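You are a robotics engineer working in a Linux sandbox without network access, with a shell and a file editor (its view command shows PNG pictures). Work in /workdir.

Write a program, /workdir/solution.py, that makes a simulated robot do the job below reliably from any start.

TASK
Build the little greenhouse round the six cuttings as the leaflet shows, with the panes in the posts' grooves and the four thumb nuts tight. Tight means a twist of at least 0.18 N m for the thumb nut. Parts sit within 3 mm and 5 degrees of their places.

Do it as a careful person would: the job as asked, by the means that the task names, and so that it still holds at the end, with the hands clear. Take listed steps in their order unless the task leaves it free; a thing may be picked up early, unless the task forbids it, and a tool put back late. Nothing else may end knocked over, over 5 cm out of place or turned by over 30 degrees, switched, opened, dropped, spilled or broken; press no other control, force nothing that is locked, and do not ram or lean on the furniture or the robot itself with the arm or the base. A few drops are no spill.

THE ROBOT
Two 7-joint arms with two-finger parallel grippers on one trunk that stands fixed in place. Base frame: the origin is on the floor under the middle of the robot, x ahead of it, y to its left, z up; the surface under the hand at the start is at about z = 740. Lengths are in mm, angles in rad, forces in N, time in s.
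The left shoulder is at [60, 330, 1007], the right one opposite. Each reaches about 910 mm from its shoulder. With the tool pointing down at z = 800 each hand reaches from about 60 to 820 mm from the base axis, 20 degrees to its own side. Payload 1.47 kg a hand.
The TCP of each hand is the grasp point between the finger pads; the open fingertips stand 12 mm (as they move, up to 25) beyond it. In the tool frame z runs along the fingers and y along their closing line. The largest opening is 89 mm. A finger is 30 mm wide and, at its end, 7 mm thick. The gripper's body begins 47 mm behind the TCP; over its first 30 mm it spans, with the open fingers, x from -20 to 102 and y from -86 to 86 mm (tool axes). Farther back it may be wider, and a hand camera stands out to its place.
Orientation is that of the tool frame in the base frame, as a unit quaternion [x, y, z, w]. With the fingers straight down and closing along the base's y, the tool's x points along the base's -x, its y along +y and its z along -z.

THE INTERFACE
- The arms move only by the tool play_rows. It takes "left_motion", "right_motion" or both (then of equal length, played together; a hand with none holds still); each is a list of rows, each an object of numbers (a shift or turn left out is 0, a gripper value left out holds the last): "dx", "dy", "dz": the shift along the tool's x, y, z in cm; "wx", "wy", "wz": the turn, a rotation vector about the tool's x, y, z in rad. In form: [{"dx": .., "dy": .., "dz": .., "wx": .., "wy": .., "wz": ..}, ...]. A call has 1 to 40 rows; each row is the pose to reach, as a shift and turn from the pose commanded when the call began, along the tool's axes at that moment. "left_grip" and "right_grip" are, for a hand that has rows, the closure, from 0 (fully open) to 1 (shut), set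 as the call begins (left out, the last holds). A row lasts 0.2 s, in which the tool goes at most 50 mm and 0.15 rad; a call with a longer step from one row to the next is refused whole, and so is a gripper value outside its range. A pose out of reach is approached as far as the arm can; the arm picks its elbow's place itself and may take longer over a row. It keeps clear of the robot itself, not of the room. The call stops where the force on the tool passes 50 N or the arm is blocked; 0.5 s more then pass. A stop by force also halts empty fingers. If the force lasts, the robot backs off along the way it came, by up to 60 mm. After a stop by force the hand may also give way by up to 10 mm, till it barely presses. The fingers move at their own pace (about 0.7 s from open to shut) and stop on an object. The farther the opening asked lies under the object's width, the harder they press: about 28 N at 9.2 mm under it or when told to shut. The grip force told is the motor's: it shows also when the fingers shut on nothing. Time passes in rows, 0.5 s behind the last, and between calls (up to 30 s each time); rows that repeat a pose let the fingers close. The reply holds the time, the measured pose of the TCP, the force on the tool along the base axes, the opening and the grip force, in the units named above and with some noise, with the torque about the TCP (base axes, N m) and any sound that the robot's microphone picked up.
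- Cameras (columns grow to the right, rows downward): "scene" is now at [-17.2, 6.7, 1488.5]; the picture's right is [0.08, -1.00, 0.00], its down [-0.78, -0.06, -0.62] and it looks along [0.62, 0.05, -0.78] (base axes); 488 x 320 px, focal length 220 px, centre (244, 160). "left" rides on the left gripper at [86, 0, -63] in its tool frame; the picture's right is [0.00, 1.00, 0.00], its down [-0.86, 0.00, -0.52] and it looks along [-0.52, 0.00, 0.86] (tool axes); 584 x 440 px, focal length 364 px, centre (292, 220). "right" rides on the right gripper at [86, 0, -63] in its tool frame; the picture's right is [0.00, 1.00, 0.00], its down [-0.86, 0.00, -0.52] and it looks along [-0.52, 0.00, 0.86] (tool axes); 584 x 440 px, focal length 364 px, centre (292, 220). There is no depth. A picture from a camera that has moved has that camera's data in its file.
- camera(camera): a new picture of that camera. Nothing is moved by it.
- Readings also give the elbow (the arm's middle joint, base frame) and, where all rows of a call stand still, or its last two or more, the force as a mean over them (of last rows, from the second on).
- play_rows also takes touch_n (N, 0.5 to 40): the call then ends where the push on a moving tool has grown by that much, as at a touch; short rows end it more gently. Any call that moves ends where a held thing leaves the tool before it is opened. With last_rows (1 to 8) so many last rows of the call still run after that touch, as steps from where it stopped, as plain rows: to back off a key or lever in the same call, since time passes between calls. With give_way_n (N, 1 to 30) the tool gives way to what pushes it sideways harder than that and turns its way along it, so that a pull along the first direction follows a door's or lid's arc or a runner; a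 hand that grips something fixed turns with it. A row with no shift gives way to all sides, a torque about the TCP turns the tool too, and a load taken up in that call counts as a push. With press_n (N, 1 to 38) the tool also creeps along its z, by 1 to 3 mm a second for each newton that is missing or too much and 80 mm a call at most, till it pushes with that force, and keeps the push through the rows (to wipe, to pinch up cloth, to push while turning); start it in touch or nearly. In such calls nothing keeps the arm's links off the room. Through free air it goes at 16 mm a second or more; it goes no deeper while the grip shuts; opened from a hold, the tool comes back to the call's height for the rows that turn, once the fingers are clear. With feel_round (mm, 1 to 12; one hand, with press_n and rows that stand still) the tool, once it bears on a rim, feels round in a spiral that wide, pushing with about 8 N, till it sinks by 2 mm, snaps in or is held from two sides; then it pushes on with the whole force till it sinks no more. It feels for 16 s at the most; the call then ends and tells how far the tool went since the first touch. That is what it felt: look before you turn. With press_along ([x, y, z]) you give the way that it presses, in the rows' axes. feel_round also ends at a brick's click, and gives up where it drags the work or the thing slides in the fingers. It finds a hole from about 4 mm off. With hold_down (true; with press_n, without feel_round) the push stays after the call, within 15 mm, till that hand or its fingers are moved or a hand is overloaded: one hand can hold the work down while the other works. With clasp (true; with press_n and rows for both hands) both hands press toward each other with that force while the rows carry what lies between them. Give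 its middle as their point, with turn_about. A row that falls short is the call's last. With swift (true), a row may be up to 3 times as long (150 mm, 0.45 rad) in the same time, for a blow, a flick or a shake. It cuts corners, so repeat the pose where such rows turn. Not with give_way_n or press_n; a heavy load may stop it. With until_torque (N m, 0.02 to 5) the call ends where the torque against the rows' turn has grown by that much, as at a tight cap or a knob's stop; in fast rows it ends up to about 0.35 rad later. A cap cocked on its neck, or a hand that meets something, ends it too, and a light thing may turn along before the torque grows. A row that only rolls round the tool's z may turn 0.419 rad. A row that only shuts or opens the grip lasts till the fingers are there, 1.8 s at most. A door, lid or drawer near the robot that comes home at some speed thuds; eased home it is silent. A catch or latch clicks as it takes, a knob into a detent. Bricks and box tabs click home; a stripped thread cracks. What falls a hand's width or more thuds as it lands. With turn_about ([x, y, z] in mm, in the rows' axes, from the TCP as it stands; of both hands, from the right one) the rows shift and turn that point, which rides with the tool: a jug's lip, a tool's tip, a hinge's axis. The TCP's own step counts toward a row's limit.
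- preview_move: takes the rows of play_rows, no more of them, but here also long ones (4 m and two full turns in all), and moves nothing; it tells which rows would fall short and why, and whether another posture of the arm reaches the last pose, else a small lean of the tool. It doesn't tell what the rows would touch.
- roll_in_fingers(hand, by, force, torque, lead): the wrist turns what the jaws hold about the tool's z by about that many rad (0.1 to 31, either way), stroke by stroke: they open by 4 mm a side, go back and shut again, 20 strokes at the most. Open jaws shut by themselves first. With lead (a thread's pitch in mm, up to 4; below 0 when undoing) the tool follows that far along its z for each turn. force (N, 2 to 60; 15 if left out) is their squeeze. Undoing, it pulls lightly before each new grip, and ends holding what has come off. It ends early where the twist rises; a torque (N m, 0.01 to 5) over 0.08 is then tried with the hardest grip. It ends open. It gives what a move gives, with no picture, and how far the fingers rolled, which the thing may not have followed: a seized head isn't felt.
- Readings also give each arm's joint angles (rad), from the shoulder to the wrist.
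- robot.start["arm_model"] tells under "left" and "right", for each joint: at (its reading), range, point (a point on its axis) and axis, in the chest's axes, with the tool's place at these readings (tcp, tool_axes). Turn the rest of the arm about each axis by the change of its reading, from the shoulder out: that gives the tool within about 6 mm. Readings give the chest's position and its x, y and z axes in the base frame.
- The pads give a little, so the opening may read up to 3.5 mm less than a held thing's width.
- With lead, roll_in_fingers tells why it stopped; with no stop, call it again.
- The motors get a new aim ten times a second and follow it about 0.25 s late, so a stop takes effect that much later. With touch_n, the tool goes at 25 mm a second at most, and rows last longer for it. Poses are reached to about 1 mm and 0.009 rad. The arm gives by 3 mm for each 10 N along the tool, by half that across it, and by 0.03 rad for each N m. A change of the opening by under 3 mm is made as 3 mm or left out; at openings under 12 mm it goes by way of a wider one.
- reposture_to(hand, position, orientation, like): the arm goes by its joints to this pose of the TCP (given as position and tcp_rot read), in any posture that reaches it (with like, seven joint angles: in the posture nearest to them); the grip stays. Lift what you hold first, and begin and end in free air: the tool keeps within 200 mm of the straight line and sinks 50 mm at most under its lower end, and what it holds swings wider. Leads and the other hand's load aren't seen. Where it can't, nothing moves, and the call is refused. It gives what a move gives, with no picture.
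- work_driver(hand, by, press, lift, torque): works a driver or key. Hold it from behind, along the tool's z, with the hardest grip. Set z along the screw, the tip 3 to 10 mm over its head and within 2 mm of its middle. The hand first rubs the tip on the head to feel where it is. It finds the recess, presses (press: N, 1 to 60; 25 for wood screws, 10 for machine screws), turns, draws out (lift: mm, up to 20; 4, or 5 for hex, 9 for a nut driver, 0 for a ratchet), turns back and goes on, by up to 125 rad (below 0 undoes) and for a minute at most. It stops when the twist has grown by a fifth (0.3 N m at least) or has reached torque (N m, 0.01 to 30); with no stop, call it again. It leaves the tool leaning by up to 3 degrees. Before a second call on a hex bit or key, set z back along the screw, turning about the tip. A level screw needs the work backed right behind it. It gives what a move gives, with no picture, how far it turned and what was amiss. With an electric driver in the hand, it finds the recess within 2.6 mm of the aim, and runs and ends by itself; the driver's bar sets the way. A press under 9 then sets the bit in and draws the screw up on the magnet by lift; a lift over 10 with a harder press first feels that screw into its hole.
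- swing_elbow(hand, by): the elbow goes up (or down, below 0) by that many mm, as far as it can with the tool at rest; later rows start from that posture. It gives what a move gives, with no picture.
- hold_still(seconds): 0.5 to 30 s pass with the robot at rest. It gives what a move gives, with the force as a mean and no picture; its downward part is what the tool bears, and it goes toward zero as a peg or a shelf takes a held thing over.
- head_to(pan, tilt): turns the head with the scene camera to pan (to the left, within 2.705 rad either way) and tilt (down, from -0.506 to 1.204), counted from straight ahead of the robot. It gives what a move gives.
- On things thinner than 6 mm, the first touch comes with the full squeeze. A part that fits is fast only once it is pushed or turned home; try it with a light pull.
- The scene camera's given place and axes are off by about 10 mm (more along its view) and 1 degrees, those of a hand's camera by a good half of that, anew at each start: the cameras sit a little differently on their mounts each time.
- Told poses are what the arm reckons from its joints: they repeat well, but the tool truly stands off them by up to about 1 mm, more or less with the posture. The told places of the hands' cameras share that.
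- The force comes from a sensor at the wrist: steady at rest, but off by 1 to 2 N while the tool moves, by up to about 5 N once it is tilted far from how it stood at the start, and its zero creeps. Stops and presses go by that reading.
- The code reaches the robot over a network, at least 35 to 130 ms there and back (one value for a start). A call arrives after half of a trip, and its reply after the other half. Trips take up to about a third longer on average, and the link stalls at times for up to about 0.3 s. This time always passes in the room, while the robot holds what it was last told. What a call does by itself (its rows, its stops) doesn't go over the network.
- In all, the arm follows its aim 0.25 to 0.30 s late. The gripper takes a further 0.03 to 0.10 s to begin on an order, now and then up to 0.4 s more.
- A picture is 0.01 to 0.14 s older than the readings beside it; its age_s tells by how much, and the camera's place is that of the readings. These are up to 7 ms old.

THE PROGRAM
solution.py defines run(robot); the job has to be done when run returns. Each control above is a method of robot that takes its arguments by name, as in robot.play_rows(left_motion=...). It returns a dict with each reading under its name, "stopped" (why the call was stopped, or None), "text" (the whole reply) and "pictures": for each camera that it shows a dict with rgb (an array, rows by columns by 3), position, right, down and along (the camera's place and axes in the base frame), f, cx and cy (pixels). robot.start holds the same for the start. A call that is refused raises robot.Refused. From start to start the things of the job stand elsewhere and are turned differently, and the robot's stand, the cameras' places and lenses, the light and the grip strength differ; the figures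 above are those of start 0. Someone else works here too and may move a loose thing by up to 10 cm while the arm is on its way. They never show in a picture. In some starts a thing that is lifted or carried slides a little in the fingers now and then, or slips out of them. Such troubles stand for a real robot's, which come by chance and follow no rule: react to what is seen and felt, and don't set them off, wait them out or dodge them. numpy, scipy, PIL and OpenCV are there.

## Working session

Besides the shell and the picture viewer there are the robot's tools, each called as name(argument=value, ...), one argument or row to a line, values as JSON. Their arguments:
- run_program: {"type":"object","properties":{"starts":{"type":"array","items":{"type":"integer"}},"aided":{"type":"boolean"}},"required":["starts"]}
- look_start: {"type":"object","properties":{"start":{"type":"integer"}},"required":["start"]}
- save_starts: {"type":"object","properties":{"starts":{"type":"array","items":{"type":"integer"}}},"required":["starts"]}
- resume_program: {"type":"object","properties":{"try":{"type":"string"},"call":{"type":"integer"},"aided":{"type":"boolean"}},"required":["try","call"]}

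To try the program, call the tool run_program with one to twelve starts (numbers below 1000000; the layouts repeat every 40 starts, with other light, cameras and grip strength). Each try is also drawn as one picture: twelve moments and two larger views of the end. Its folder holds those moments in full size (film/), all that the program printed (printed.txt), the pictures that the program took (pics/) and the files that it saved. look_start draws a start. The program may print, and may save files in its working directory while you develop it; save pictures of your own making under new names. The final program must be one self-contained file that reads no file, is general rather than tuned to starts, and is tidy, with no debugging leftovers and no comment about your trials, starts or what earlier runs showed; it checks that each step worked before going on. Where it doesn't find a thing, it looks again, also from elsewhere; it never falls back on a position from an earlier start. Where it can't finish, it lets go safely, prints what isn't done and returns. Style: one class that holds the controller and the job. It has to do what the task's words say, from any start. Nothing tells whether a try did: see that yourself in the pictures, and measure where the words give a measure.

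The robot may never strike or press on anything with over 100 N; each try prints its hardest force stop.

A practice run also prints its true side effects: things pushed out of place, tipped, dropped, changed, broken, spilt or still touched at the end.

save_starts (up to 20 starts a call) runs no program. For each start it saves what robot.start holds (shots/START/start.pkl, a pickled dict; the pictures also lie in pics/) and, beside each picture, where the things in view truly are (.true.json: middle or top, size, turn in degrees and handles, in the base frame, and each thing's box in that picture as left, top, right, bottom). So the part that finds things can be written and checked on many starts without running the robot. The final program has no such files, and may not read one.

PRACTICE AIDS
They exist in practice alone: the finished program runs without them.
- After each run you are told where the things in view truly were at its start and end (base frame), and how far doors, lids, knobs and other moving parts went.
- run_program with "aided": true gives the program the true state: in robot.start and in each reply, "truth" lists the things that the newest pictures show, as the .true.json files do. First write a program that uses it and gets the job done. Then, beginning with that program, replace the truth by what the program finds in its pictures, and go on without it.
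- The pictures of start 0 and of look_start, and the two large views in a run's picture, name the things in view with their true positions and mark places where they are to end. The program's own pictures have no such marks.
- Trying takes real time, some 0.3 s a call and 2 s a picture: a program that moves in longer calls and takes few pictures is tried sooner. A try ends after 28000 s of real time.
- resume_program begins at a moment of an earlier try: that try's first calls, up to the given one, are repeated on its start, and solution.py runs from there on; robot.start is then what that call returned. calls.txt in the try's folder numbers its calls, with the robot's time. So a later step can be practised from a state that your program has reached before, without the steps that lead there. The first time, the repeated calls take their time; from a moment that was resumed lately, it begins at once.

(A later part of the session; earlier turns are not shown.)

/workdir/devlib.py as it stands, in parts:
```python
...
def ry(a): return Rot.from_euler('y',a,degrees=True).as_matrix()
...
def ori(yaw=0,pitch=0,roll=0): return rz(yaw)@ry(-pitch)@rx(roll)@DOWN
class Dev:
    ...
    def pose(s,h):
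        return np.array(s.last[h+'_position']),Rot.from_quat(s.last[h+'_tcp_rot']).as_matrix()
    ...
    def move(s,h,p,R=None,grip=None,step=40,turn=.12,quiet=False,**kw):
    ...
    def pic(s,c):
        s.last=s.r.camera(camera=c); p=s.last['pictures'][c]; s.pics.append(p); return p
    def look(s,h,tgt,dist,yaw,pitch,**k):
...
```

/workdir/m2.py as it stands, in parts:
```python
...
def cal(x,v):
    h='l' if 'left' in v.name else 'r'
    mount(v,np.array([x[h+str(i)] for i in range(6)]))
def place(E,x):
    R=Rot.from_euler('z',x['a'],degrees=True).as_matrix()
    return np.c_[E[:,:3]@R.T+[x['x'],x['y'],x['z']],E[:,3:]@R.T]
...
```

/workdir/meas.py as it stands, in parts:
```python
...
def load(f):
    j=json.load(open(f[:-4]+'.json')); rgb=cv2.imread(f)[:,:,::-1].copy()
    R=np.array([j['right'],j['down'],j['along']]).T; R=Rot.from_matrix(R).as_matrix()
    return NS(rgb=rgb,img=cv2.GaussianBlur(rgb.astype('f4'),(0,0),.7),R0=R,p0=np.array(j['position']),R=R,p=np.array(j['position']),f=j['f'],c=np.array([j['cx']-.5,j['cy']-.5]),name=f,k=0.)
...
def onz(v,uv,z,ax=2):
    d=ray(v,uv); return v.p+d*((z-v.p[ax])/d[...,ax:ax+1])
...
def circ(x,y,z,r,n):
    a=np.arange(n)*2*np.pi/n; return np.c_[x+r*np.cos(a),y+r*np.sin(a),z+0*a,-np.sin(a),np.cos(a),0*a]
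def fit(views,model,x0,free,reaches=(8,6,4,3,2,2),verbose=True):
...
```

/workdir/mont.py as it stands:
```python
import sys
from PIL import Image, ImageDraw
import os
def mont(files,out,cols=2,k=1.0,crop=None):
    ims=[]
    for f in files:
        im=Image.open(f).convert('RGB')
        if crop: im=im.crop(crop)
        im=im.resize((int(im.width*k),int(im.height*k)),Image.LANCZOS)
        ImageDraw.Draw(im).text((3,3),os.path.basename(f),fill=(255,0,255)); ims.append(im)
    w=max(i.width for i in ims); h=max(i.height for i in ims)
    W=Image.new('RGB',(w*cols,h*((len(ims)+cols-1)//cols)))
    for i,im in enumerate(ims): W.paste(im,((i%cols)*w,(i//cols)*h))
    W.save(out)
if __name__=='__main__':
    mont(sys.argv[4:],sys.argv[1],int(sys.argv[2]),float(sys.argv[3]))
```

run_program(
  starts=[0],
)

```text
start 0: the program ran to its end; ended at 177 s after 27 calls; force stops 0; side effects: none; picture: runs/007_start0/film.png
truly, at the start (base frame, mm): cocoon cutting middle [448.0, -222.0, 791.0], turned -71.0 degrees; cocoon cutting middle [605.0, -443.0, 773.0], turned -92.0 degrees; cocoon cutting middle [647.0, -115.0, 791.0], turned -80.0 degrees; cocoon cutting middle [451.0, -321.0, 791.0], turned -171.0 degrees; cocoon cutting middle [535.0, -281.0, 791.0], turned 105.0 degrees; cocoon cutting middle [782.0, -262.0, 791.0], turned -102.0 degrees; corner post middle [480.0, 470.0, 799.0], turned 0.0 degrees; corner post middle [480.0, 408.0, 799.0], turned -180.0 degrees; corner post middle [480.0, 346.0, 799.0], turned -90.0 degrees; corner post middle [480.0, 284.0, 799.0], turned 90.0 degrees; long pane middle [735.0, -235.0, 796.0], turned -90.0 degrees; long pane middle [690.0, -235.0, 796.0], turned -90.0 degrees; short pane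 middle [645.0, -235.0, 796.0], turned -90.0 degrees; short pane middle [600.0, -235.0, 796.0], turned -90.0 degrees; greenhouse roof middle [645.0, 451.0, 765.0], turned -118.0 degrees; thumb nut middle [402.0, 78.0, 751.0], turned 154.0 degrees
truly, at the end (base frame, mm): cocoon cutting middle [448.0, -222.0, 791.0], turned -71.0 degrees; cocoon cutting middle [605.0, -443.0, 773.0], turned -92.0 degrees; cocoon cutting middle [647.0, -115.0, 791.0], turned -80.0 degrees; cocoon cutting middle [451.0, -321.0, 791.0], turned -171.0 degrees; cocoon cutting middle [535.0, -281.0, 791.0], turned 105.0 degrees; cocoon cutting middle [782.0, -262.0, 791.0], turned -102.0 degrees; corner post middle [480.0, 470.0, 799.0], turned 0.0 degrees; corner post middle [480.0, 408.0, 799.0], turned -180.0 degrees; corner post middle [480.0, 346.0, 799.0], turned -90.0 degrees; corner post middle [480.0, 284.0, 799.0], turned 90.0 degrees; long pane middle [735.0, -235.0, 796.0], turned -90.0 degrees; long pane middle [690.0, -235.0, 796.0], turned -90.0 degrees; short pane middle [645.0, -235.0, 796.0], turned -90.0 degrees; short pane middle [600.0, -235.0, 796.0], turned -90.0 degrees; greenhouse roof middle [645.0, 451.0, 765.0], turned -118.0 degrees; thumb nut middle [402.0, 78.0, 751.0], turned 154.0 degrees
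, -0.07, 0.02] w 24.8 27.7 stop None t 11.2 q [1.222, 0.471, -0.808, 1.719, 0.375, 1.112, -3.016]
right to [540.5 -37.4 905. ] at [540.7 -37.9 913.5] rot err 0.003 F [-0.1, -0.1, -0.1] T [-0.02, -0.01, 0.02] w 24.8 27.8 stop stopped in row 8 (right hand): the force on the tool changed by as much as was asked; the commanded pose now lies on the row's line, as far along as the tool got t 13.4 q [1.218, 0.476, -0.801, 1.726, 0.377, 1.101, -3.016]
touch [540.7, -37.9, 913.5] [-0.1, -0.1, -0.1] [-0.02, -0.01, 0.02] 24.8 27.8 q7 -3.016 stopped in row 8 (right hand): the force on the tool changed by as much as was asked; the commanded pose now lies on the row's line, as far along as the tool got 13.4 ["right joints allow a turn about the tool's z of: [6.283, -0.175]", "stopped in row 8 (right hand): the force on the tool changed by as much as was asked; the commanded pose now lies on the row's line, as far along as the tool got"]
turn [540.2, -37.4, 908.4] [-0.8, -0.4, -1.1] [0.04, 0.02, 0.0] 24.8 28.1 q7 -2.162 None 14.7 ["right joints allow a turn about the tool's z of: [5.585, -1.047]"]
turn [540.7, -37.3, 908.2] [-2.1, -0.9, 5.0] [-0.04, 0.11, 0.04] 24.8 27.4 q7 -1.328 None 15.9 ["right joints allow a turn about the tool's z of: [4.712, -1.92]"]
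turn [540.9, -37.7, 908.2] [-1.6, -0.3, 3.3] [-0.01, 0.08, 0.03] 24.8 27.7 q7 -0.506 None 17.2 ["right joints allow a turn about the tool's z of: [3.84, -2.793]"]
turn [541.0, -38.2, 908.1] [-2.9, -2.1, 4.0] [-0.03, 0.06, 0.04] 24.8 27.4 q7 0.326 None 18.4 ["right joints allow a turn about the tool's z of: [2.793, -3.665]"]
turn [540.9, -38.5, 907.8] [-2.2, -1.9, 3.1] [0.01, 0.1, 0.04] 24.8 27.6 q7 1.176 None 19.7 ["right joints allow a turn about the tool's z of: [1.92, -4.712]"]
roll [540.5, -38.2, 905.0] [0.3, 0.0, -0.1] [0.0, 0.05, 0.02] 38.1 0.1 q7 3.061 None 81.8 ['fingers rolled: 17.279', 'strokes: 7']
roll [539.6, -38.2, 902.5] [0.0, -0.3, -0.1] [0.04, -0.01, 0.0] 38.1 0.1 q7 2.85 None 142.3 ['fingers rolled: 15.359', 'strokes: 6']
roll [539.5, -38.1, 902.5] [-0.4, 0.0, 0.1] [0.01, -0.06, 0.01] 38.1 0.0 q7 1.251 the twist at the wrist rose to the torque asked for 165.5 ['fingers rolled: 1.414', 'strokes: 3', 'stopped: the twist at the wrist rose to the torque asked for']
roll [539.7, -38.1, 902.4] [-0.4, -0.4, 0.0] [0.06, -0.05, 0.01] 38.1 0.1 q7 1.243 the twist at the wrist rose to the torque asked for 177.3 ['fingers rolled: 0.0', 'strokes: 2', 'stopped: the twist at the wrist rose to the torque asked for']
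```

```bash
cd /workdir; P=runs/007_start0/pics; L=($(ls $P/*_right.png)); python3 mont.py v/b.png 3 0.9 ${L[@]:1:3} ${L[@]:5:2} ${L[@]:9:1}
```

```text
(no output)
```

View /workdir/v/b.png

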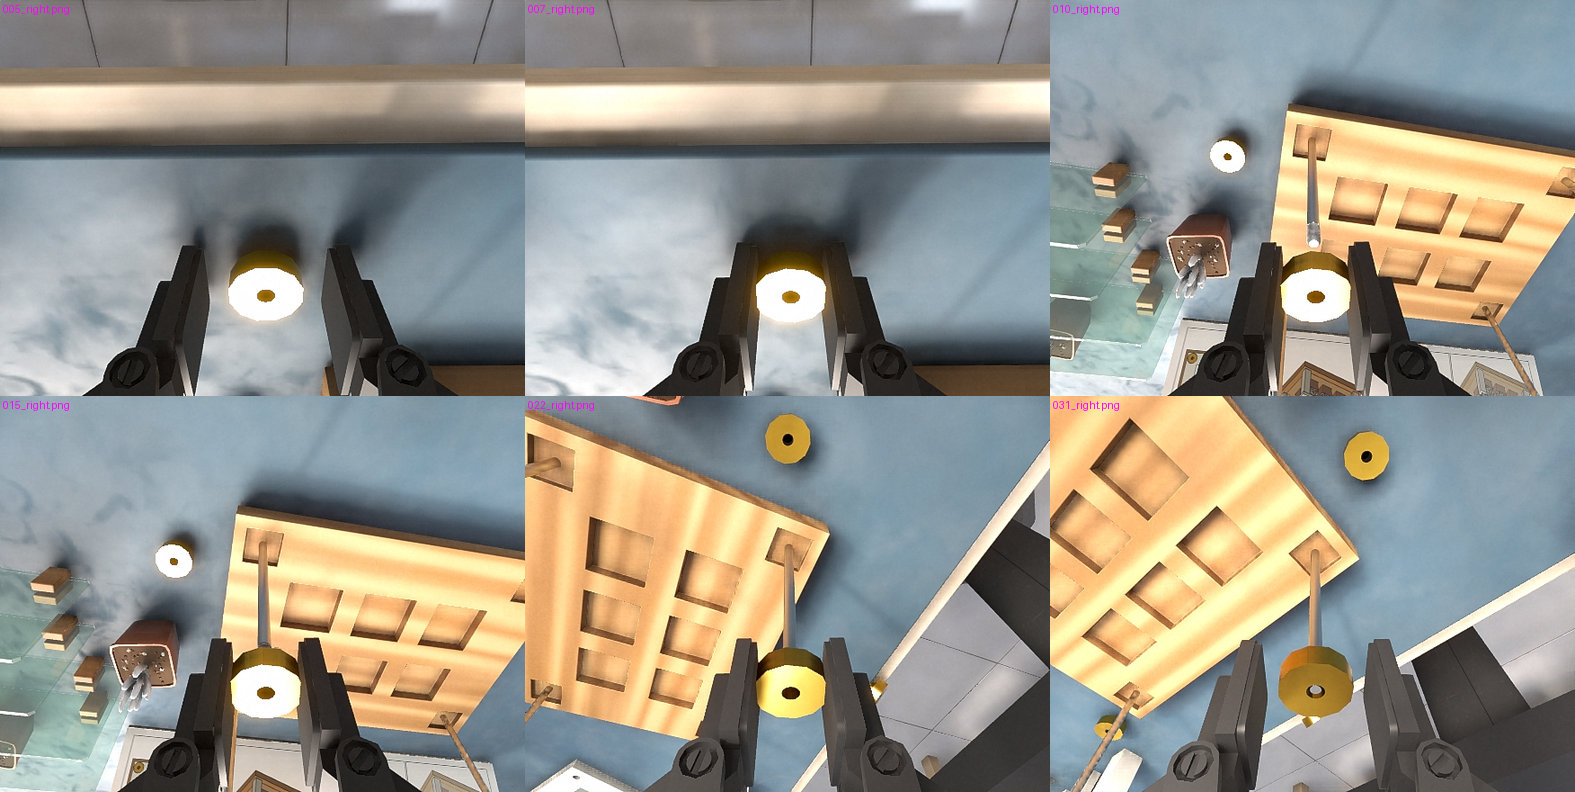

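```bash
cd /workdir
cat > solution.py <<'E'
import sys, os
sys.path.insert(0,'/workdir')
from devlib import *
def run(robot):
    d=Dev(robot); h='right'
    def st(tag,r):
        d.last=r; print(tag,r[h+'_position'],r[h+'_wrist_force'],r[h+'_wrist_torque'],r[h+'_grip_width'],r[h+'_grip_force'],'q',r[h+'_joint angles'][3:],(r['stopped'] or '')[:70],r['clock'])
    def O(hd,th): return ori(hd+180,-th)
    def path(poses,grip=None,**kw):
        p0,R0=d.cmd[h]
        rows=[dict(zip(('dx','dy','dz','wx','wy','wz'),map(float,np.r_[R0.T@(p-p0)/10,Rot.from_matrix(R0.T@R).as_rotvec()]))) for p,R in poses]
        if grip is not None: kw['right_grip']=grip
        r=robot.play_rows(right_motion=rows,**kw); d.last=r; d.cmd[h]=poses[-1]
        if r['stopped']: d.cmd[h]=d.pose(h)
        return r
    TH=40
    def at(c,hd):
        # c: middle of the nut's underside; finger corner 1.5 mm above it, 3 mm behind the axis
        R=O(hd,TH); u=np.array([np.cos(np.radians(hd)),np.sin(np.radians(hd)),0])
        return np.array(c)+[0,0,1.0]-2*u-R@np.array([-15,0,25.]),R
    d.move('left',[400,300,1040])
    p,R=at([459.3,-86.5,749],100)
    d.move(h,[459,-150,900],ori(-80),grip=.5); d.move(h,p+[0,0,80],R); d.move(h,p,step=20); d.pic(h)
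    d.move(h,p,grip=1); d.pic(h); d.move(h,p+[0,0,190])
    rod=np.array([690.5,-37.4,887.5]); p,R=at(rod,60)
    d.move(h,p+[0,0,30],R); d.pic(h); d.move(h,p+[0,0,4]); d.pic(h)
    r=d.move(h,p+[0,0,-8],step=1,touch_n=3); st('touch',r); d.pic(h)
    dn=(R.T@np.array([0,0,-1.])).tolist()
    r=robot.play_rows(right_motion=[{}]*8,press_n=6,press_along=dn,feel_round=3); st('feel',r); print(r['text'][-300:]); d.pic(h)
    q,_=d.pose(h); c=rod+(q-p); print('nut at',c); d.cmd[h]=d.pose(h)
    for k in range(36):
        hs=np.linspace(60,-10,11)
        r=path([at(c-[0,0,i/10*70/360],a) for i,a in enumerate(hs)][1:],until_torque=.25); st('turn %d'%k,r)
        if r['stopped']: break
        c=c-[0,0,70/360]
        path([d.cmd[h]]*2,grip=.58)
        path([at(c,a) for a in hs[::-1]][1:])
        r=path([d.cmd[h]]*2,grip=1)
        if k%8==0: st('  shut',r); d.pic(h)
    r=robot.hold_still(seconds=.5); st('hold',r); d.pic(h)
    path([d.cmd[h]]*2,grip=.5); d.move(h,d.cmd[h][0]+[0,0,60]); d.pic(h)
    # slanted grip on the far pane
    R=ori(-90)
    d.move(h,[650,-235,950],R,grip=.7)
    R=ry(-16)@ori(-90); p=np.array([735,-235,843-8.])-R@np.array([0,0,25.])
    d.move(h,p+[0,0,30],R); d.pic(h); d.move(h,p,step=10); d.move(h,p,grip=1); d.pic(h)
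    for z in (3,6,9,12,15,18,22,40): d.move(h,p+[0,0,z],step=2)
    d.pic(h); d.pic('scene')
E
```

```text
(no output)
```

run_program(
  starts=[0],
)

```text
start 0: the program crashed; ended at 33 s after 16 calls; force stops 0; side effects: gh base is still touched; picture: runs/008_start0/film.png
truly, at the start (base frame, mm): cocoon cutting middle [448.0, -222.0, 791.0], turned -71.0 degrees; cocoon cutting middle [605.0, -443.0, 773.0], turned -92.0 degrees; cocoon cutting middle [647.0, -115.0, 791.0], turned -80.0 degrees; cocoon cutting middle [451.0, -321.0, 791.0], turned -171.0 degrees; cocoon cutting middle [535.0, -281.0, 791.0], turned 105.0 degrees; cocoon cutting middle [782.0, -262.0, 791.0], turned -102.0 degrees; corner post middle [480.0, 470.0, 799.0], turned 0.0 degrees; corner post middle [480.0, 408.0, 799.0], turned -180.0 degrees; corner post middle [480.0, 346.0, 799.0], turned -90.0 degrees; corner post middle [480.0, 284.0, 799.0], turned 90.0 degrees; long pane middle [735.0, -235.0, 796.0], turned -90.0 degrees; long pane middle [690.0, -235.0, 796.0], turned -90.0 degrees; short pane middle [645.0, -235.0, 796.0], turned -90.0 degrees; short pane middle [600.0, -235.0, 796.0], turned -90.0 degrees; greenhouse roof middle [645.0, 451.0, 765.0], turned -118.0 degrees; thumb nut middle [402.0, 78.0, 751.0], turned 154.0 degrees
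truly, at the end (base frame, mm): cocoon cutting middle [448.0, -222.0, 791.0], turned -71.0 degrees; cocoon cutting middle [647.0, -115.0, 791.0], turned -80.0 degrees; cocoon cutting middle [451.0, -321.0, 791.0], turned -171.0 degrees; cocoon cutting middle [535.0, -281.0, 791.0], turned 105.0 degrees; cocoon cutting middle [782.0, -262.0, 791.0], turned -102.0 degrees; corner post middle [480.0, 470.0, 799.0], turned 0.0 degrees; corner post middle [480.0, 408.0, 799.0], turned -180.0 degrees; corner post middle [480.0, 346.0, 799.0], turned -90.0 degrees; corner post middle [480.0, 284.0, 799.0], turned 90.0 degrees; long pane middle [735.0, -235.0, 796.0], turned -90.0 degrees; long pane middle [690.0, -235.0, 796.0], turned -90.0 degrees; short pane middle [645.0, -235.0, 796.0], turned -90.0 degrees; short pane middle [600.0, -235.0, 796.0], turned -90.0 degrees; greenhouse roof middle [645.0, 451.0, 765.0], turned -118.0 degrees; thumb nut middle [402.0, 78.0, 751.0], turned 154.0 degrees; thumb nut middle [524.0, 241.0, 755.0], turned -149.0 degrees
, 2.276, 1.107, 1.026, -2.257]
right to [460.4 -93.  778.8] at [461.  -93.  779.2] rot err 0.004 F [-0.1, -1.0, -0.4] T [0.13, 0.0, 0.0] w 44.0 0.1 stop None t 7.9 q [0.99, 0.471, -0.742, 2.251, 1.339, 1.042, -2.473]
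right to [460.4 -93.  778.8] at [460.6 -93.1 779.3] rot err 0.004 F [-0.1, -1.2, -0.1] T [0.11, 0.0, 0.01] w 0.0 22.7 stop None t 9.3 q [0.991, 0.469, -0.742, 2.253, 1.339, 1.042, -2.473]
right to [460.4 -93.  968.8] at [460.6 -93.2 969.6] rot err 0.004 F [0.4, -1.3, 0.3] T [0.09, 0.05, 0.03] w 0.0 22.7 stop None t 11.0 q [1.126, -0.082, -0.857, 2.22, 0.749, 1.044, -1.892]
right to [687.2 -43.1 947.3] at [687.7 -43.7 947.8] rot err 0.004 F [-0.6, -1.1, 0.5] T [0.06, -0.03, 0.02] w 0.0 22.4 stop None t 12.9 q [0.977, 0.623, -0.838, 1.637, 1.307, 0.894, -1.494]
right to [687.2 -43.1 921.3] at [687.5 -43.  921.3] rot err 0.005 F [-0.3, -0.9, 0.2] T [0.05, -0.02, 0.03] w 0.0 22.9 stop None t 13.9 q [0.956, 0.653, -0.799, 1.655, 1.356, 0.86, -1.548]
right to [687.2 -43.1 909.3] at [687.4 -43.7 917.3] rot err 0.005 F [-0.6, -1.2, 0.2] T [0.08, -0.04, 0.02] w 0.0 22.4 stop stopped in row 7 (right hand): the force on the tool changed by as much as was asked; the commanded pose now lies on the row's line, as far along as the tool got t 16.1 q [0.953, 0.656, -0.792, 1.658, 1.361, 0.855, -1.555]
touch [687.4, -43.7, 917.3] [-0.6, -1.2, 0.2] [0.08, -0.04, 0.02] 0.0 22.4 q [1.658, 1.361, 0.855, -1.555] stopped in row 7 (right hand): the force on the tool changed by as muc 16.1
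feel [686.4, -47.7, 912.3] [-2.2, -3.4, 6.4] [-0.02, -0.02, -0.01] 0.0 22.9 q [1.672, 1.37, 0.843, -1.576]  33.4
ow: [211.9, -184.1, 1217.1]
right joints allow a turn about the tool's z of: [4.538, -1.396]
the right tool went since the first touch: [-1.2, -3.9, -4.9]
chest position: [-0.0, -0.0, 1007.1]
chest axes: [[1.0, 0.0, 0.0002], [0.0, 1.0, 0.0001], [-0.0002, -0.0001, 1.0]]
head pan, tilt: [0.079, 0.897]
Traceback (most recent call last):
  File "solution.py", line 30, in run
    q,_=d.pose(h); c=rod+(q-p); print('nut at',c); d.cmd[h]=d.pose(h)
        ~~~~~~^^^
  File "/workdir/devlib.py", line 12, in pose
    return np.array(s.last[h+'_position']),Rot.from_quat(s.last[h+'_tcp_rot']).as_matrix()
                    ~~~~~~^^^^^^^^^^^^^^^
KeyError: 'right_position'
```

```bash
cd /workdir; R=$(ls -d runs/*|tail -1); cut -c1-170 $R/printed.txt | sed 's/right to//; s/rot err//' | awk 'NR<30 || NR>44'; P=$R/pics; L=($(ls $P/*_right.png)); echo ${#L[@]}; python3 mont.py v/b.png 3 0.9 ${L[2]} ${L[4]} ${L[6]} ${L[-4]} ${L[-2]} ${L[-1]}
```

```text
left to [ 400  300 1040] at [ 399.8  300.6 1040.5]  0.003 F [0.1, 0.0, -0.1] T [-0.01, 0.02, 0.0] w 88.7 0.2 stop None t 1.6 q [0.553, -0.511, -0.372, 2.274, -0.18
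 [ 459 -150  900] at [ 459.5 -150.3  900. ]  0.009 F [0.5, -0.4, -0.3] T [0.04, 0.07, 0.0] w 44.0 0.1 stop None t 4.6 q [1.262, -0.024, -0.836, 2.264, -0.0
 [460.4 -93.  858.8] at [461.  -93.2 859.6]  0.004 F [-0.2, -1.2, 0.3] T [0.07, -0.01, 0.0] w 44.0 0.1 stop None t 6.5 q [1.112, 0.232, -0.874, 2.276, 1.10
 [460.4 -93.  778.8] at [461.  -93.  779.2]  0.004 F [-0.1, -1.0, -0.4] T [0.13, 0.0, 0.0] w 44.0 0.1 stop None t 7.9 q [0.99, 0.471, -0.742, 2.251, 1.339,
 [460.4 -93.  778.8] at [460.6 -93.1 779.3]  0.004 F [-0.1, -1.2, -0.1] T [0.11, 0.0, 0.01] w 0.0 22.7 stop None t 9.3 q [0.991, 0.469, -0.742, 2.253, 1.33
 [460.4 -93.  968.8] at [460.6 -93.2 969.6]  0.004 F [0.4, -1.3, 0.3] T [0.09, 0.05, 0.03] w 0.0 22.7 stop None t 11.0 q [1.126, -0.082, -0.857, 2.22, 0.74
 [687.2 -43.1 947.3] at [687.7 -43.7 947.8]  0.004 F [-0.6, -1.1, 0.5] T [0.06, -0.03, 0.02] w 0.0 22.4 stop None t 12.9 q [0.977, 0.623, -0.838, 1.637, 1.
 [687.2 -43.1 921.3] at [687.5 -43.  921.3]  0.005 F [-0.3, -0.9, 0.2] T [0.05, -0.02, 0.03] w 0.0 22.9 stop None t 13.9 q [0.956, 0.653, -0.799, 1.655, 1.
 [687.2 -43.1 909.3] at [687.4 -43.7 917.3]  0.005 F [-0.6, -1.2, 0.2] T [0.08, -0.04, 0.02] w 0.0 22.4 stop stopped in row 7 (right hand): the force on th
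touch [687.4, -43.7, 917.3] [-0.6, -1.2, 0.2] [0.08, -0.04, 0.02] 0.0 22.4 q [1.658, 1.361, 0.855, -1.555] stopped in row 7 (right hand): the force on the tool changed by
feel [686.4, -47.7, 912.3] [-2.2, -3.4, 6.4] [-0.02, -0.02, -0.01] 0.0 22.9 q [1.672, 1.37, 0.843, -1.576]  33.4
ow: [211.9, -184.1, 1217.1]
right joints allow a turn about the tool's z of: [4.538, -1.396]
the ol went since the first touch: [-1.2, -3.9, -4.9]
chest position: [-0.0, -0.0, 1007.1]
chest axes: [[1.0, 0.0, 0.0002], [0.0, 1.0, 0.0001], [-0.0002, -0.0001, 1.0]]
head pan, tilt: [0.079, 0.897]
Traceback (most recent call last):
  File "solution.py", line 30, in run
    q,_=d.pose(h); c=rod+(q-p); print('nut at',c); d.cmd[h]=d.pose(h)
        ~~~~~~^^^
  File "/workdir/devlib.py", line 12, in pose
    return np.array(s.last[h+'_position']),Rot.from_quat(s.last[h+'_tcp_rot']).as_matrix()
                    ~~~~~~^^^^^^^^^^^^^^^
KeyError: 'right_position'
7
```

View /workdir/v/b.png

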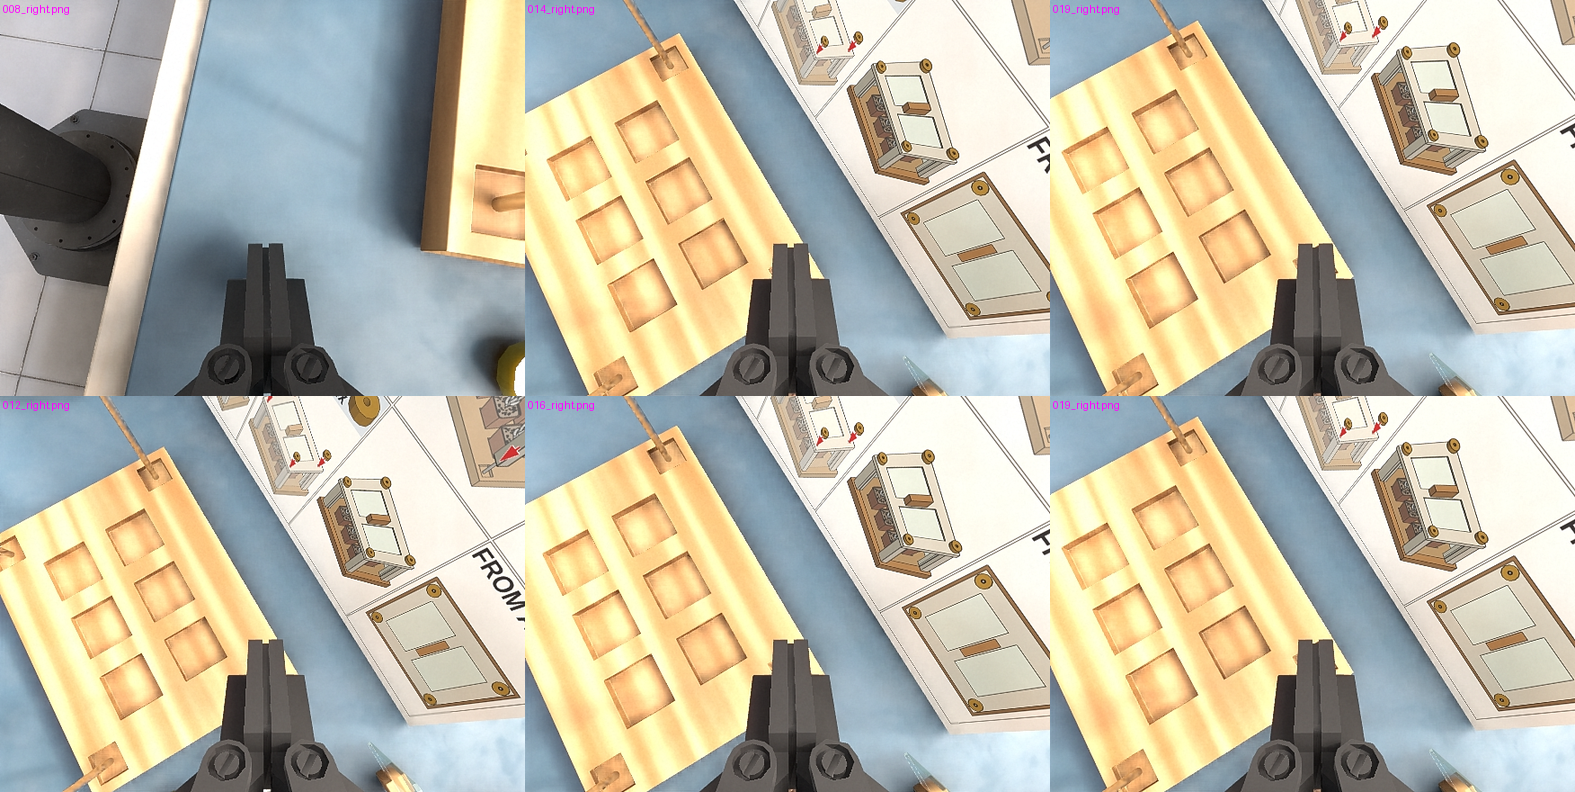

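```bash
cd /workdir; R=$(ls -d runs/*|tail -1); ls $R/film; python3 - <<'E'
import glob
from mont import mont
R=sorted(glob.glob('runs/*'))[-1]
F=sorted(glob.glob(R+'/film/*'))
mont(F[:6],'v/b.png',3,2.0,(200,130,460,270))
E
```

```text
00_0s.png
01_0s.png
02_6s.png
03_6s.png
04_6s.png
05_13s.png
06_13s.png
07_33s.png
08_33s.png
09_33s.png
10_33s.png
11_33s.png
```

View /workdir/v/b.png

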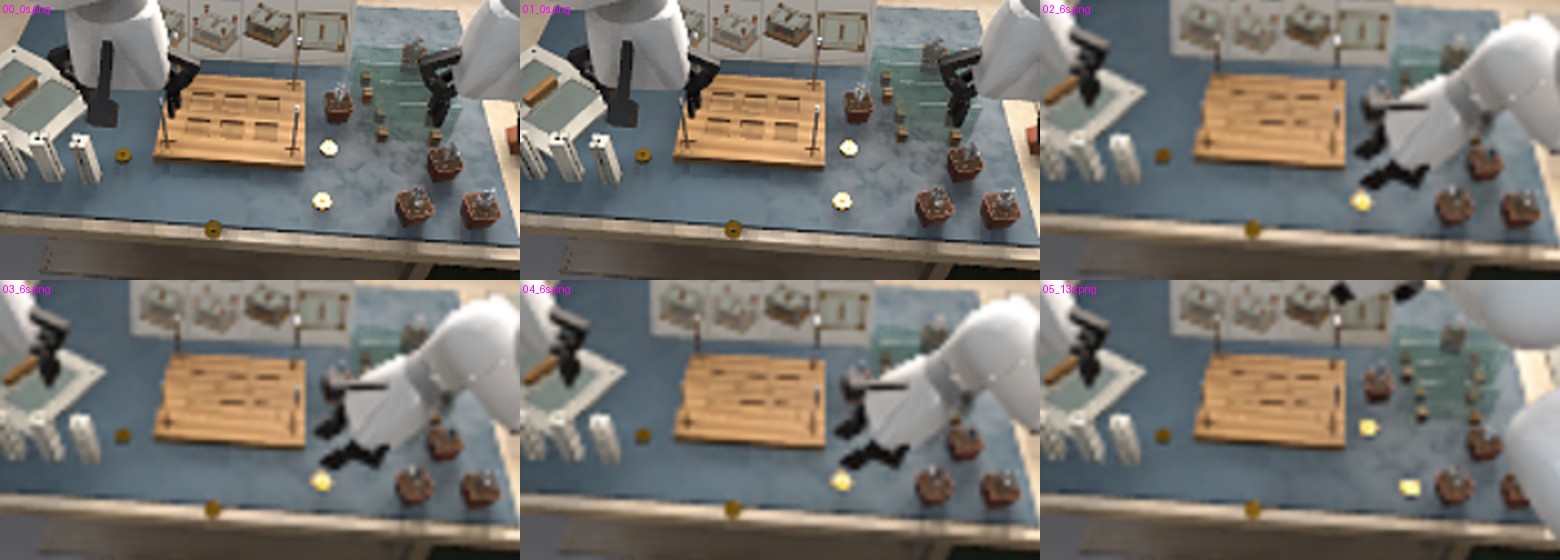

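```bash
cd /workdir
python3 - <<'E'
s=open('devlib.py').read()
s=s.replace("s.last=s.r.camera(camera=c); p=s.last['pictures'][c]","r=s.r.camera(camera=c); s.truth=r.get('truth'); p=r['pictures'][c]")
open('devlib.py','w').write(s)
s=open('solution.py').read()
s=s.replace("""    d.move(h,p,grip=1); d.pic(h); d.move(h,p+[0,0,190])""","""    d.move(h,p+[0,0,120]); d.pic(h)
    n=min((t['centre'] for t in d.truth if t['name']=='thumb nut'),key=lambda c:np.hypot(c[0]-459,c[1]+150)); print('nut',n)
    p,R=at([n[0]+.3,n[1]+.3,749],100); d.move(h,p+[0,0,120]); d.move(h,p,step=20)
    d.move(h,p,grip=1); d.pic(h); d.move(h,p+[0,0,190])""")
open('solution.py','w').write(s)
E
```

```text
(no output)
```

run_program(
  starts=[0],
  aided=true,
)

```text
start 0: the program ran to its end; ended at 355 s after 190 calls; force stops 0; side effects: gh pane0 is still touched; picture: runs/009_start0/film.png
truly, at the start (base frame, mm): cocoon cutting middle [448.0, -222.0, 791.0], turned -71.0 degrees; cocoon cutting middle [605.0, -443.0, 773.0], turned -92.0 degrees; cocoon cutting middle [647.0, -115.0, 791.0], turned -80.0 degrees; cocoon cutting middle [451.0, -321.0, 791.0], turned -171.0 degrees; cocoon cutting middle [535.0, -281.0, 791.0], turned 105.0 degrees; cocoon cutting middle [782.0, -262.0, 791.0], turned -102.0 degrees; corner post middle [480.0, 470.0, 799.0], turned 0.0 degrees; corner post middle [480.0, 408.0, 799.0], turned -180.0 degrees; corner post middle [480.0, 346.0, 799.0], turned -90.0 degrees; corner post middle [480.0, 284.0, 799.0], turned 90.0 degrees; long pane middle [735.0, -235.0, 796.0], turned -90.0 degrees; long pane middle [690.0, -235.0, 796.0], turned -90.0 degrees; short pane middle [645.0, -235.0, 796.0], turned -90.0 degrees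; short pane middle [600.0, -235.0, 796.0], turned -90.0 degrees; greenhouse roof middle [645.0, 451.0, 765.0], turned -118.0 degrees; thumb nut middle [402.0, 78.0, 751.0], turned 154.0 degrees
truly, at the end (base frame, mm): cocoon cutting middle [448.0, -222.0, 791.0], turned -71.0 degrees; cocoon cutting middle [605.0, -443.0, 773.0], turned -92.0 degrees; cocoon cutting middle [647.0, -115.0, 791.0], turned -80.0 degrees; cocoon cutting middle [451.0, -321.0, 791.0], turned -171.0 degrees; cocoon cutting middle [535.0, -281.0, 791.0], turned 105.0 degrees; cocoon cutting middle [782.0, -262.0, 791.0], turned -102.0 degrees; corner post middle [480.0, 470.0, 799.0], turned 0.0 degrees; corner post middle [480.0, 408.0, 799.0], turned -180.0 degrees; corner post middle [480.0, 346.0, 799.0], turned -90.0 degrees; corner post middle [480.0, 284.0, 799.0], turned 90.0 degrees; long pane middle [742.0, -234.0, 836.0], turned -90.0 degrees; long pane middle [690.0, -235.0, 796.0], turned -90.0 degrees; short pane middle [645.0, -235.0, 796.0], turned -90.0 degrees; short pane middle [600.0, -235.0, 796.0], turned -90.0 degrees; greenhouse roof middle [645.0, 451.0, 765.0], turned -118.0 degrees; thumb nut middle [667.0, -28.0, 783.0], turned -26.0 degrees
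4 975.1] rot err 0.005 F [-0.6, -0.8, -0.5] T [0.1, -0.07, 0.0] w 44.9 0.0 stop None t 338.0 q [-0.162, 0.483, 0.616, 1.719, 0.365, 0.496, -1.0]
right to [ 650 -235  950] at [ 649.3 -235.7  949.5] rot err 0.003 F [-0.4, -0.6, -0.4] T [0.08, -0.06, 0.02] w 26.9 0.1 stop None t 340.4 q [-0.157, 0.471, 0.405, 1.503, -0.194, 1.204, -1.295]
right to [ 728.1 -235.   889. ] at [ 727.7 -235.4  888. ] rot err 0.003 F [-0.5, -0.3, 0.2] T [0.03, -0.06, 0.01] w 26.9 0.1 stop None t 341.8 q [-0.119, 0.606, 0.339, 1.55, -0.33, 0.761, -1.223]
right to [ 728.1 -235.   859. ] at [ 728.1 -235.6  858.7] rot err 0.003 F [-0.6, -0.3, 0.2] T [0.04, -0.08, 0.0] w 26.9 0.0 stop None t 343.3 q [-0.11, 0.644, 0.321, 1.576, -0.351, 0.696, -1.206]
right to [ 728.1 -235.   859. ] at [ 727.8 -235.6  858.8] rot err 0.006 F [-1.7, -0.3, 0.1] T [0.01, 0.01, 0.06] w 4.1 25.8 stop None t 344.6 q [-0.112, 0.646, 0.323, 1.571, -0.351, 0.702, -1.21]
right to [ 728.1 -235.   862. ] at [ 727.3 -235.7  858.7] rot err 0.008 F [0.9, 0.6, -5.7] T [-0.02, -0.03, 0.04] w 4.1 25.6 stop None t 345.7 q [-0.112, 0.644, 0.323, 1.573, -0.349, 0.703, -1.21]
right to [ 728.1 -235.   865. ] at [ 728.1 -234.8  867.9] rot err 0.002 F [-1.9, -0.4, -1.3] T [0.05, 0.08, 0.07] w 4.1 25.5 stop None t 347.1 q [-0.112, 0.635, 0.328, 1.56, -0.344, 0.723, -1.213]
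right to [ 728.1 -235.   868. ] at [ 728.  -234.8  867.9] rot err 0.000 F [-2.1, -0.5, -0.6] T [0.02, 0.06, 0.06] w 4.1 26.1 stop None t 348.0 q [-0.112, 0.635, 0.328, 1.56, -0.344, 0.723, -1.213]
right to [ 728.1 -235.   871. ] at [ 727.9 -234.7  870.7] rot err 0.003 F [-2.6, -0.6, -1.5] T [0.05, 0.17, 0.08] w 4.1 25.9 stop None t 349.0 q [-0.112, 0.632, 0.33, 1.557, -0.34, 0.735, -1.215]
right to [ 728.1 -235.   874. ] at [ 728.2 -234.5  873.3] rot err 0.003 F [-2.5, -0.3, -1.7] T [0.02, 0.15, 0.07] w 4.1 25.9 stop None t 350.1 q [-0.112, 0.63, 0.332, 1.553, -0.339, 0.738, -1.216]
right to [ 728.1 -235.   877. ] at [ 728.1 -235.1  877.3] rot err 0.002 F [-2.0, -0.5, -1.6] T [0.02, 0.17, 0.06] w 4.1 25.8 stop None t 351.1 q [-0.115, 0.623, 0.333, 1.553, -0.337, 0.744, -1.22]
right to [ 728.1 -235.   881. ] at [ 728.  -235.   880.7] rot err 0.003 F [-2.5, -0.4, -1.6] T [0.0, 0.12, 0.06] w 4.1 25.4 stop None t 352.4 q [-0.115, 0.62, 0.335, 1.55, -0.333, 0.754, -1.222]
right to [ 728.1 -235.   899. ] at [ 728.6 -234.7  899.1] rot err 0.003 F [-0.7, -0.5, -1.0] T [0.08, -0.1, 0.02] w 3.2 25.3 stop None t 355.0 q [-0.119, 0.595, 0.342, 1.536, -0.323, 0.784, -1.229]
```

```bash
cd /workdir; R=$(ls -d runs/*|tail -1); grep -v -E "^(right|left)_|chest|head|joints allow" $R/printed.txt | sed 's/right to//; s/rot err//; s/ q .*//' | cut -c1-150 | awk 'NR>7' | grep -v -E "turn (1[1-9]|2[0-6])"; P=$R/pics; L=($(ls $P/*_right.png)); echo ${#L[@]}; python3 mont.py v/b.png 3 0.9 ${L[3]} ${L[5]} ${L[7]} ${L[-4]} ${L[-2]} ${L[-1]}
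```

```text
 [403.4  71.8 778.8] at [403.5  72.  778.8]  0.002 F [0.4, -1.4, -0.1] T [0.12, 0.05, 0.05] w 44.0 0.2 stop None t 13.2
 [403.4  71.8 778.8] at [403.5  72.7 780.9]  0.006 F [-0.8, -1.0, 3.7] T [0.14, 0.05, 0.03] w 13.6 28.0 stop None t 14.7
 [403.4  71.8 968.8] at [403.5  71.7 969.3]  0.000 F [0.2, -1.1, -0.4] T [0.11, 0.03, 0.05] w 13.6 27.8 stop None t 16.4
 [687.2 -43.1 947.3] at [687.4 -42.6 947.4]  0.008 F [-0.5, -0.3, -0.2] T [-0.02, -0.04, 0.0] w 13.6 27.7 stop None t 18.6
 [687.2 -43.1 921.3] at [687.8 -42.2 928.7]  0.008 F [-2.5, -0.3, 9.0] T [0.09, 0.03, 0.03] w 13.6 28.2 stop None t 19.6
 [687.2 -43.1 909.3] at [687.4 -42.  928.4]  0.003 F [-0.3, 0.0, 2.1] T [0.1, -0.02, 0.03] w 13.6 28.4 stop stopped in row 5 (right hand): the force o
touch [687.4, -42.0, 928.4] [-0.3, 0.0, 2.1] [0.1, -0.02, 0.03] 13.6 28.4
feel [682.8, -38.1, 922.0] [-0.1, -0.9, 1.0] [0.09, -0.04, 0.03] 12.8 28.0
ent since the first touch: [-4.7, 5.1, -6.6]
stopped in row 8 (right hand): it sank and bears again, or is held from two sides; the commanded pose is now the measured one
nut at [686.0895118  -32.40239843 892.20707478]
turn 0 [679.2, -30.5, 921.3] [-0.3, 0.2, -0.4] [0.05, 0.0, 0.02] 12.8 28.3
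  shut [682.8, -37.9, 922.1] [-0.5, -0.6, 0.4] [0.01, -0.02, 0.01] 0.0 19.7
turn 1 [679.9, -31.4, 921.6] [-0.1, -0.6, 0.1] [0.03, -0.03, 0.02] 0.0 20.3
turn 2 [679.8, -31.5, 922.1] [-0.7, -0.2, 0.2] [0.02, -0.05, 0.01] 0.0 22.3
turn 3 [679.4, -30.7, 921.8] [-0.4, -0.2, 0.0] [0.01, -0.04, 0.0] 0.0 22.9
turn 4 [680.5, -31.6, 921.0] [-0.5, 0.0, 0.4] [0.0, 0.0, -0.03] 0.0 22.7
turn 5 [679.9, -31.5, 921.4] [-0.2, 0.2, 0.3] [-0.01, 0.0, -0.05] 0.0 22.9
turn 6 [680.0, -30.9, 920.8] [-0.3, 0.0, -0.1] [0.0, -0.03, -0.02] 0.0 22.1
turn 7 [680.1, -30.4, 920.7] [-0.2, 0.0, 0.0] [0.0, -0.02, -0.02] 0.0 22.4
turn 8 [679.9, -31.9, 920.3] [-0.3, -0.1, 0.0] [0.01, -0.04, 0.0] 0.0 23.0
  shut [683.3, -38.7, 920.2] [-0.8, -0.8, 0.2] [0.06, -0.06, -0.01] 0.0 22.7
turn 9 [680.2, -31.1, 920.8] [-0.7, -0.2, 0.5] [0.01, -0.03, 0.0] 0.0 22.3
turn 10 [680.1, -31.7, 920.6] [-0.4, 0.0, 0.6] [0.01, 0.0, -0.03] 0.0 22.7
  shut [682.9, -38.0, 919.2] [-0.9, -0.9, -0.2] [0.09, -0.11, -0.02] 0.0 22.7
  shut [682.3, -38.7, 917.2] [-0.8, -1.0, 0.3] [0.12, -0.05, 0.02] 0.0 22.4
turn 27 [679.7, -31.4, 916.6] [-0.2, 0.0, -0.2] [-0.01, -0.03, -0.03] 0.0 22.3
turn 28 [679.0, -31.7, 916.5] [-0.9, -0.1, -0.6] [0.0, -0.15, -0.01] 0.0 23.2
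turn 29 [679.4, -31.4, 915.7] [-0.3, 0.0, -0.4] [-0.02, -0.06, -0.03] 0.0 23.2
turn 30 [679.4, -31.5, 916.3] [-0.5, -0.1, -0.7] [-0.01, -0.1, -0.01] 0.0 22.8
turn 31 [679.1, -31.7, 915.0] [-0.5, -0.5, -0.6] [0.05, -0.13, 0.03] 0.0 22.9
turn 32 [678.0, -32.7, 916.1] [-4.3, -1.9, 2.4] [-0.03, -0.03, -0.04] 0.0 22.7
  shut [682.3, -38.1, 916.0] [-0.1, 0.1, 1.4] [0.16, -0.09, 0.0] 0.0 23.4
turn 33 [681.6, -35.3, 917.6] [2.7, -1.0, 0.9] [-0.05, -0.22, -0.01] 0.0 22.4
turn 34 [680.1, -33.0, 917.7] [-0.6, -1.6, 2.6] [0.0, -0.18, 0.02] 0.0 22.4
turn 35 [679.8, -32.0, 917.6] [-0.4, -0.8, 2.3] [0.01, -0.12, 0.02] 0.0 22.9
hold [682.4, -38.6, 915.0] [-1.0, -1.2, -0.6] [0.15, -0.12, -0.02] 0.0 22.6
 [682.8 -38.1 975. ] at [682.1 -38.4 975.1]  0.005 F [-0.6, -0.8, -0.5] T [0.1, -0.07, 0.0] w 44.9 0.0 stop None t 338.0
 [ 650 -235  950] at [ 649.3 -235.7  949.5]  0.003 F [-0.4, -0.6, -0.4] T [0.08, -0.06, 0.02] w 26.9 0.1 stop None t 340.4
 [ 728.1 -235.   889. ] at [ 727.7 -235.4  888. ]  0.003 F [-0.5, -0.3, 0.2] T [0.03, -0.06, 0.01] w 26.9 0.1 stop None t 341.8
 [ 728.1 -235.   859. ] at [ 728.1 -235.6  858.7]  0.003 F [-0.6, -0.3, 0.2] T [0.04, -0.08, 0.0] w 26.9 0.0 stop None t 343.3
 [ 728.1 -235.   859. ] at [ 727.8 -235.6  858.8]  0.006 F [-1.7, -0.3, 0.1] T [0.01, 0.01, 0.06] w 4.1 25.8 stop None t 344.6
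 [ 728.1 -235.   862. ] at [ 727.3 -235.7  858.7]  0.008 F [0.9, 0.6, -5.7] T [-0.02, -0.03, 0.04] w 4.1 25.6 stop None t 345.7
 [ 728.1 -235.   865. ] at [ 728.1 -234.8  867.9]  0.002 F [-1.9, -0.4, -1.3] T [0.05, 0.08, 0.07] w 4.1 25.5 stop None t 347.1
 [ 728.1 -235.   868. ] at [ 728.  -234.8  867.9]  0.000 F [-2.1, -0.5, -0.6] T [0.02, 0.06, 0.06] w 4.1 26.1 stop None t 348.0
 [ 728.1 -235.   871. ] at [ 727.9 -234.7  870.7]  0.003 F [-2.6, -0.6, -1.5] T [0.05, 0.17, 0.08] w 4.1 25.9 stop None t 349.0
 [ 728.1 -235.   874. ] at [ 728.2 -234.5  873.3]  0.003 F [-2.5, -0.3, -1.7] T [0.02, 0.15, 0.07] w 4.1 25.9 stop None t 350.1
 [ 728.1 -235.   877. ] at [ 728.1 -235.1  877.3]  0.002 F [-2.0, -0.5, -1.6] T [0.02, 0.17, 0.06] w 4.1 25.8 stop None t 351.1
 [ 728.1 -235.   881. ] at [ 728.  -235.   880.7]  0.003 F [-2.5, -0.4, -1.6] T [0.0, 0.12, 0.06] w 4.1 25.4 stop None t 352.4
 [ 728.1 -235.   899. ] at [ 728.6 -234.7  899.1]  0.003 F [-0.7, -0.5, -1.0] T [0.08, -0.1, 0.02] w 3.2 25.3 stop None t 355.0
18
```

View /workdir/v/b.png

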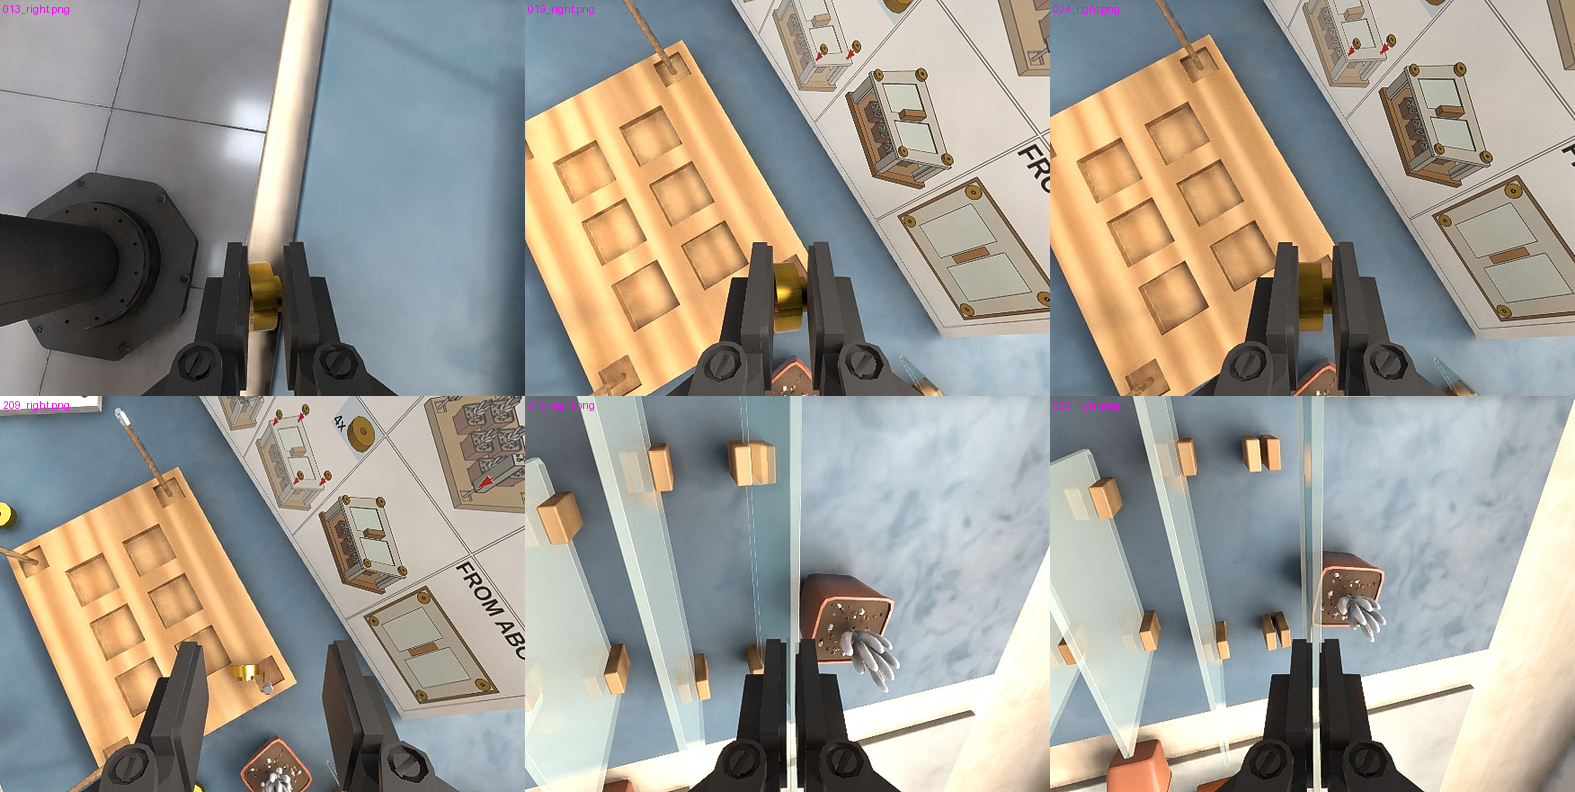

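```bash
cd /workdir
cat > m4.py <<'E'
from meas import *
from m2 import cal, place
import pickle
x=pickle.load(open('x.pkl','rb'))
P='runs/006_start0/pics/'
def nut(y,v):
    cal(x,v); return place(np.vstack([circ(0,0,0,y['R'],36),circ(0,0,0,y['r'],12)]),y)
v=load(P+'059_right.png'); cal(x,v); c=onz(v,[92,31],762); print(c)
fit([v,load(P+'042_right.png'),load(P+'044_right.png')],nut,dict(x=c[0],y=c[1],z=762,a=0,R=13.3,r=3.1),['x','y','z'],(6,4,3,2))
E
python3 m4.py
```

```text
[567.9203887  -99.04906673 762.        ]
n 87 med 0.26 {'x': 566.983, 'y': -99.901, 'z': 764.565}
```

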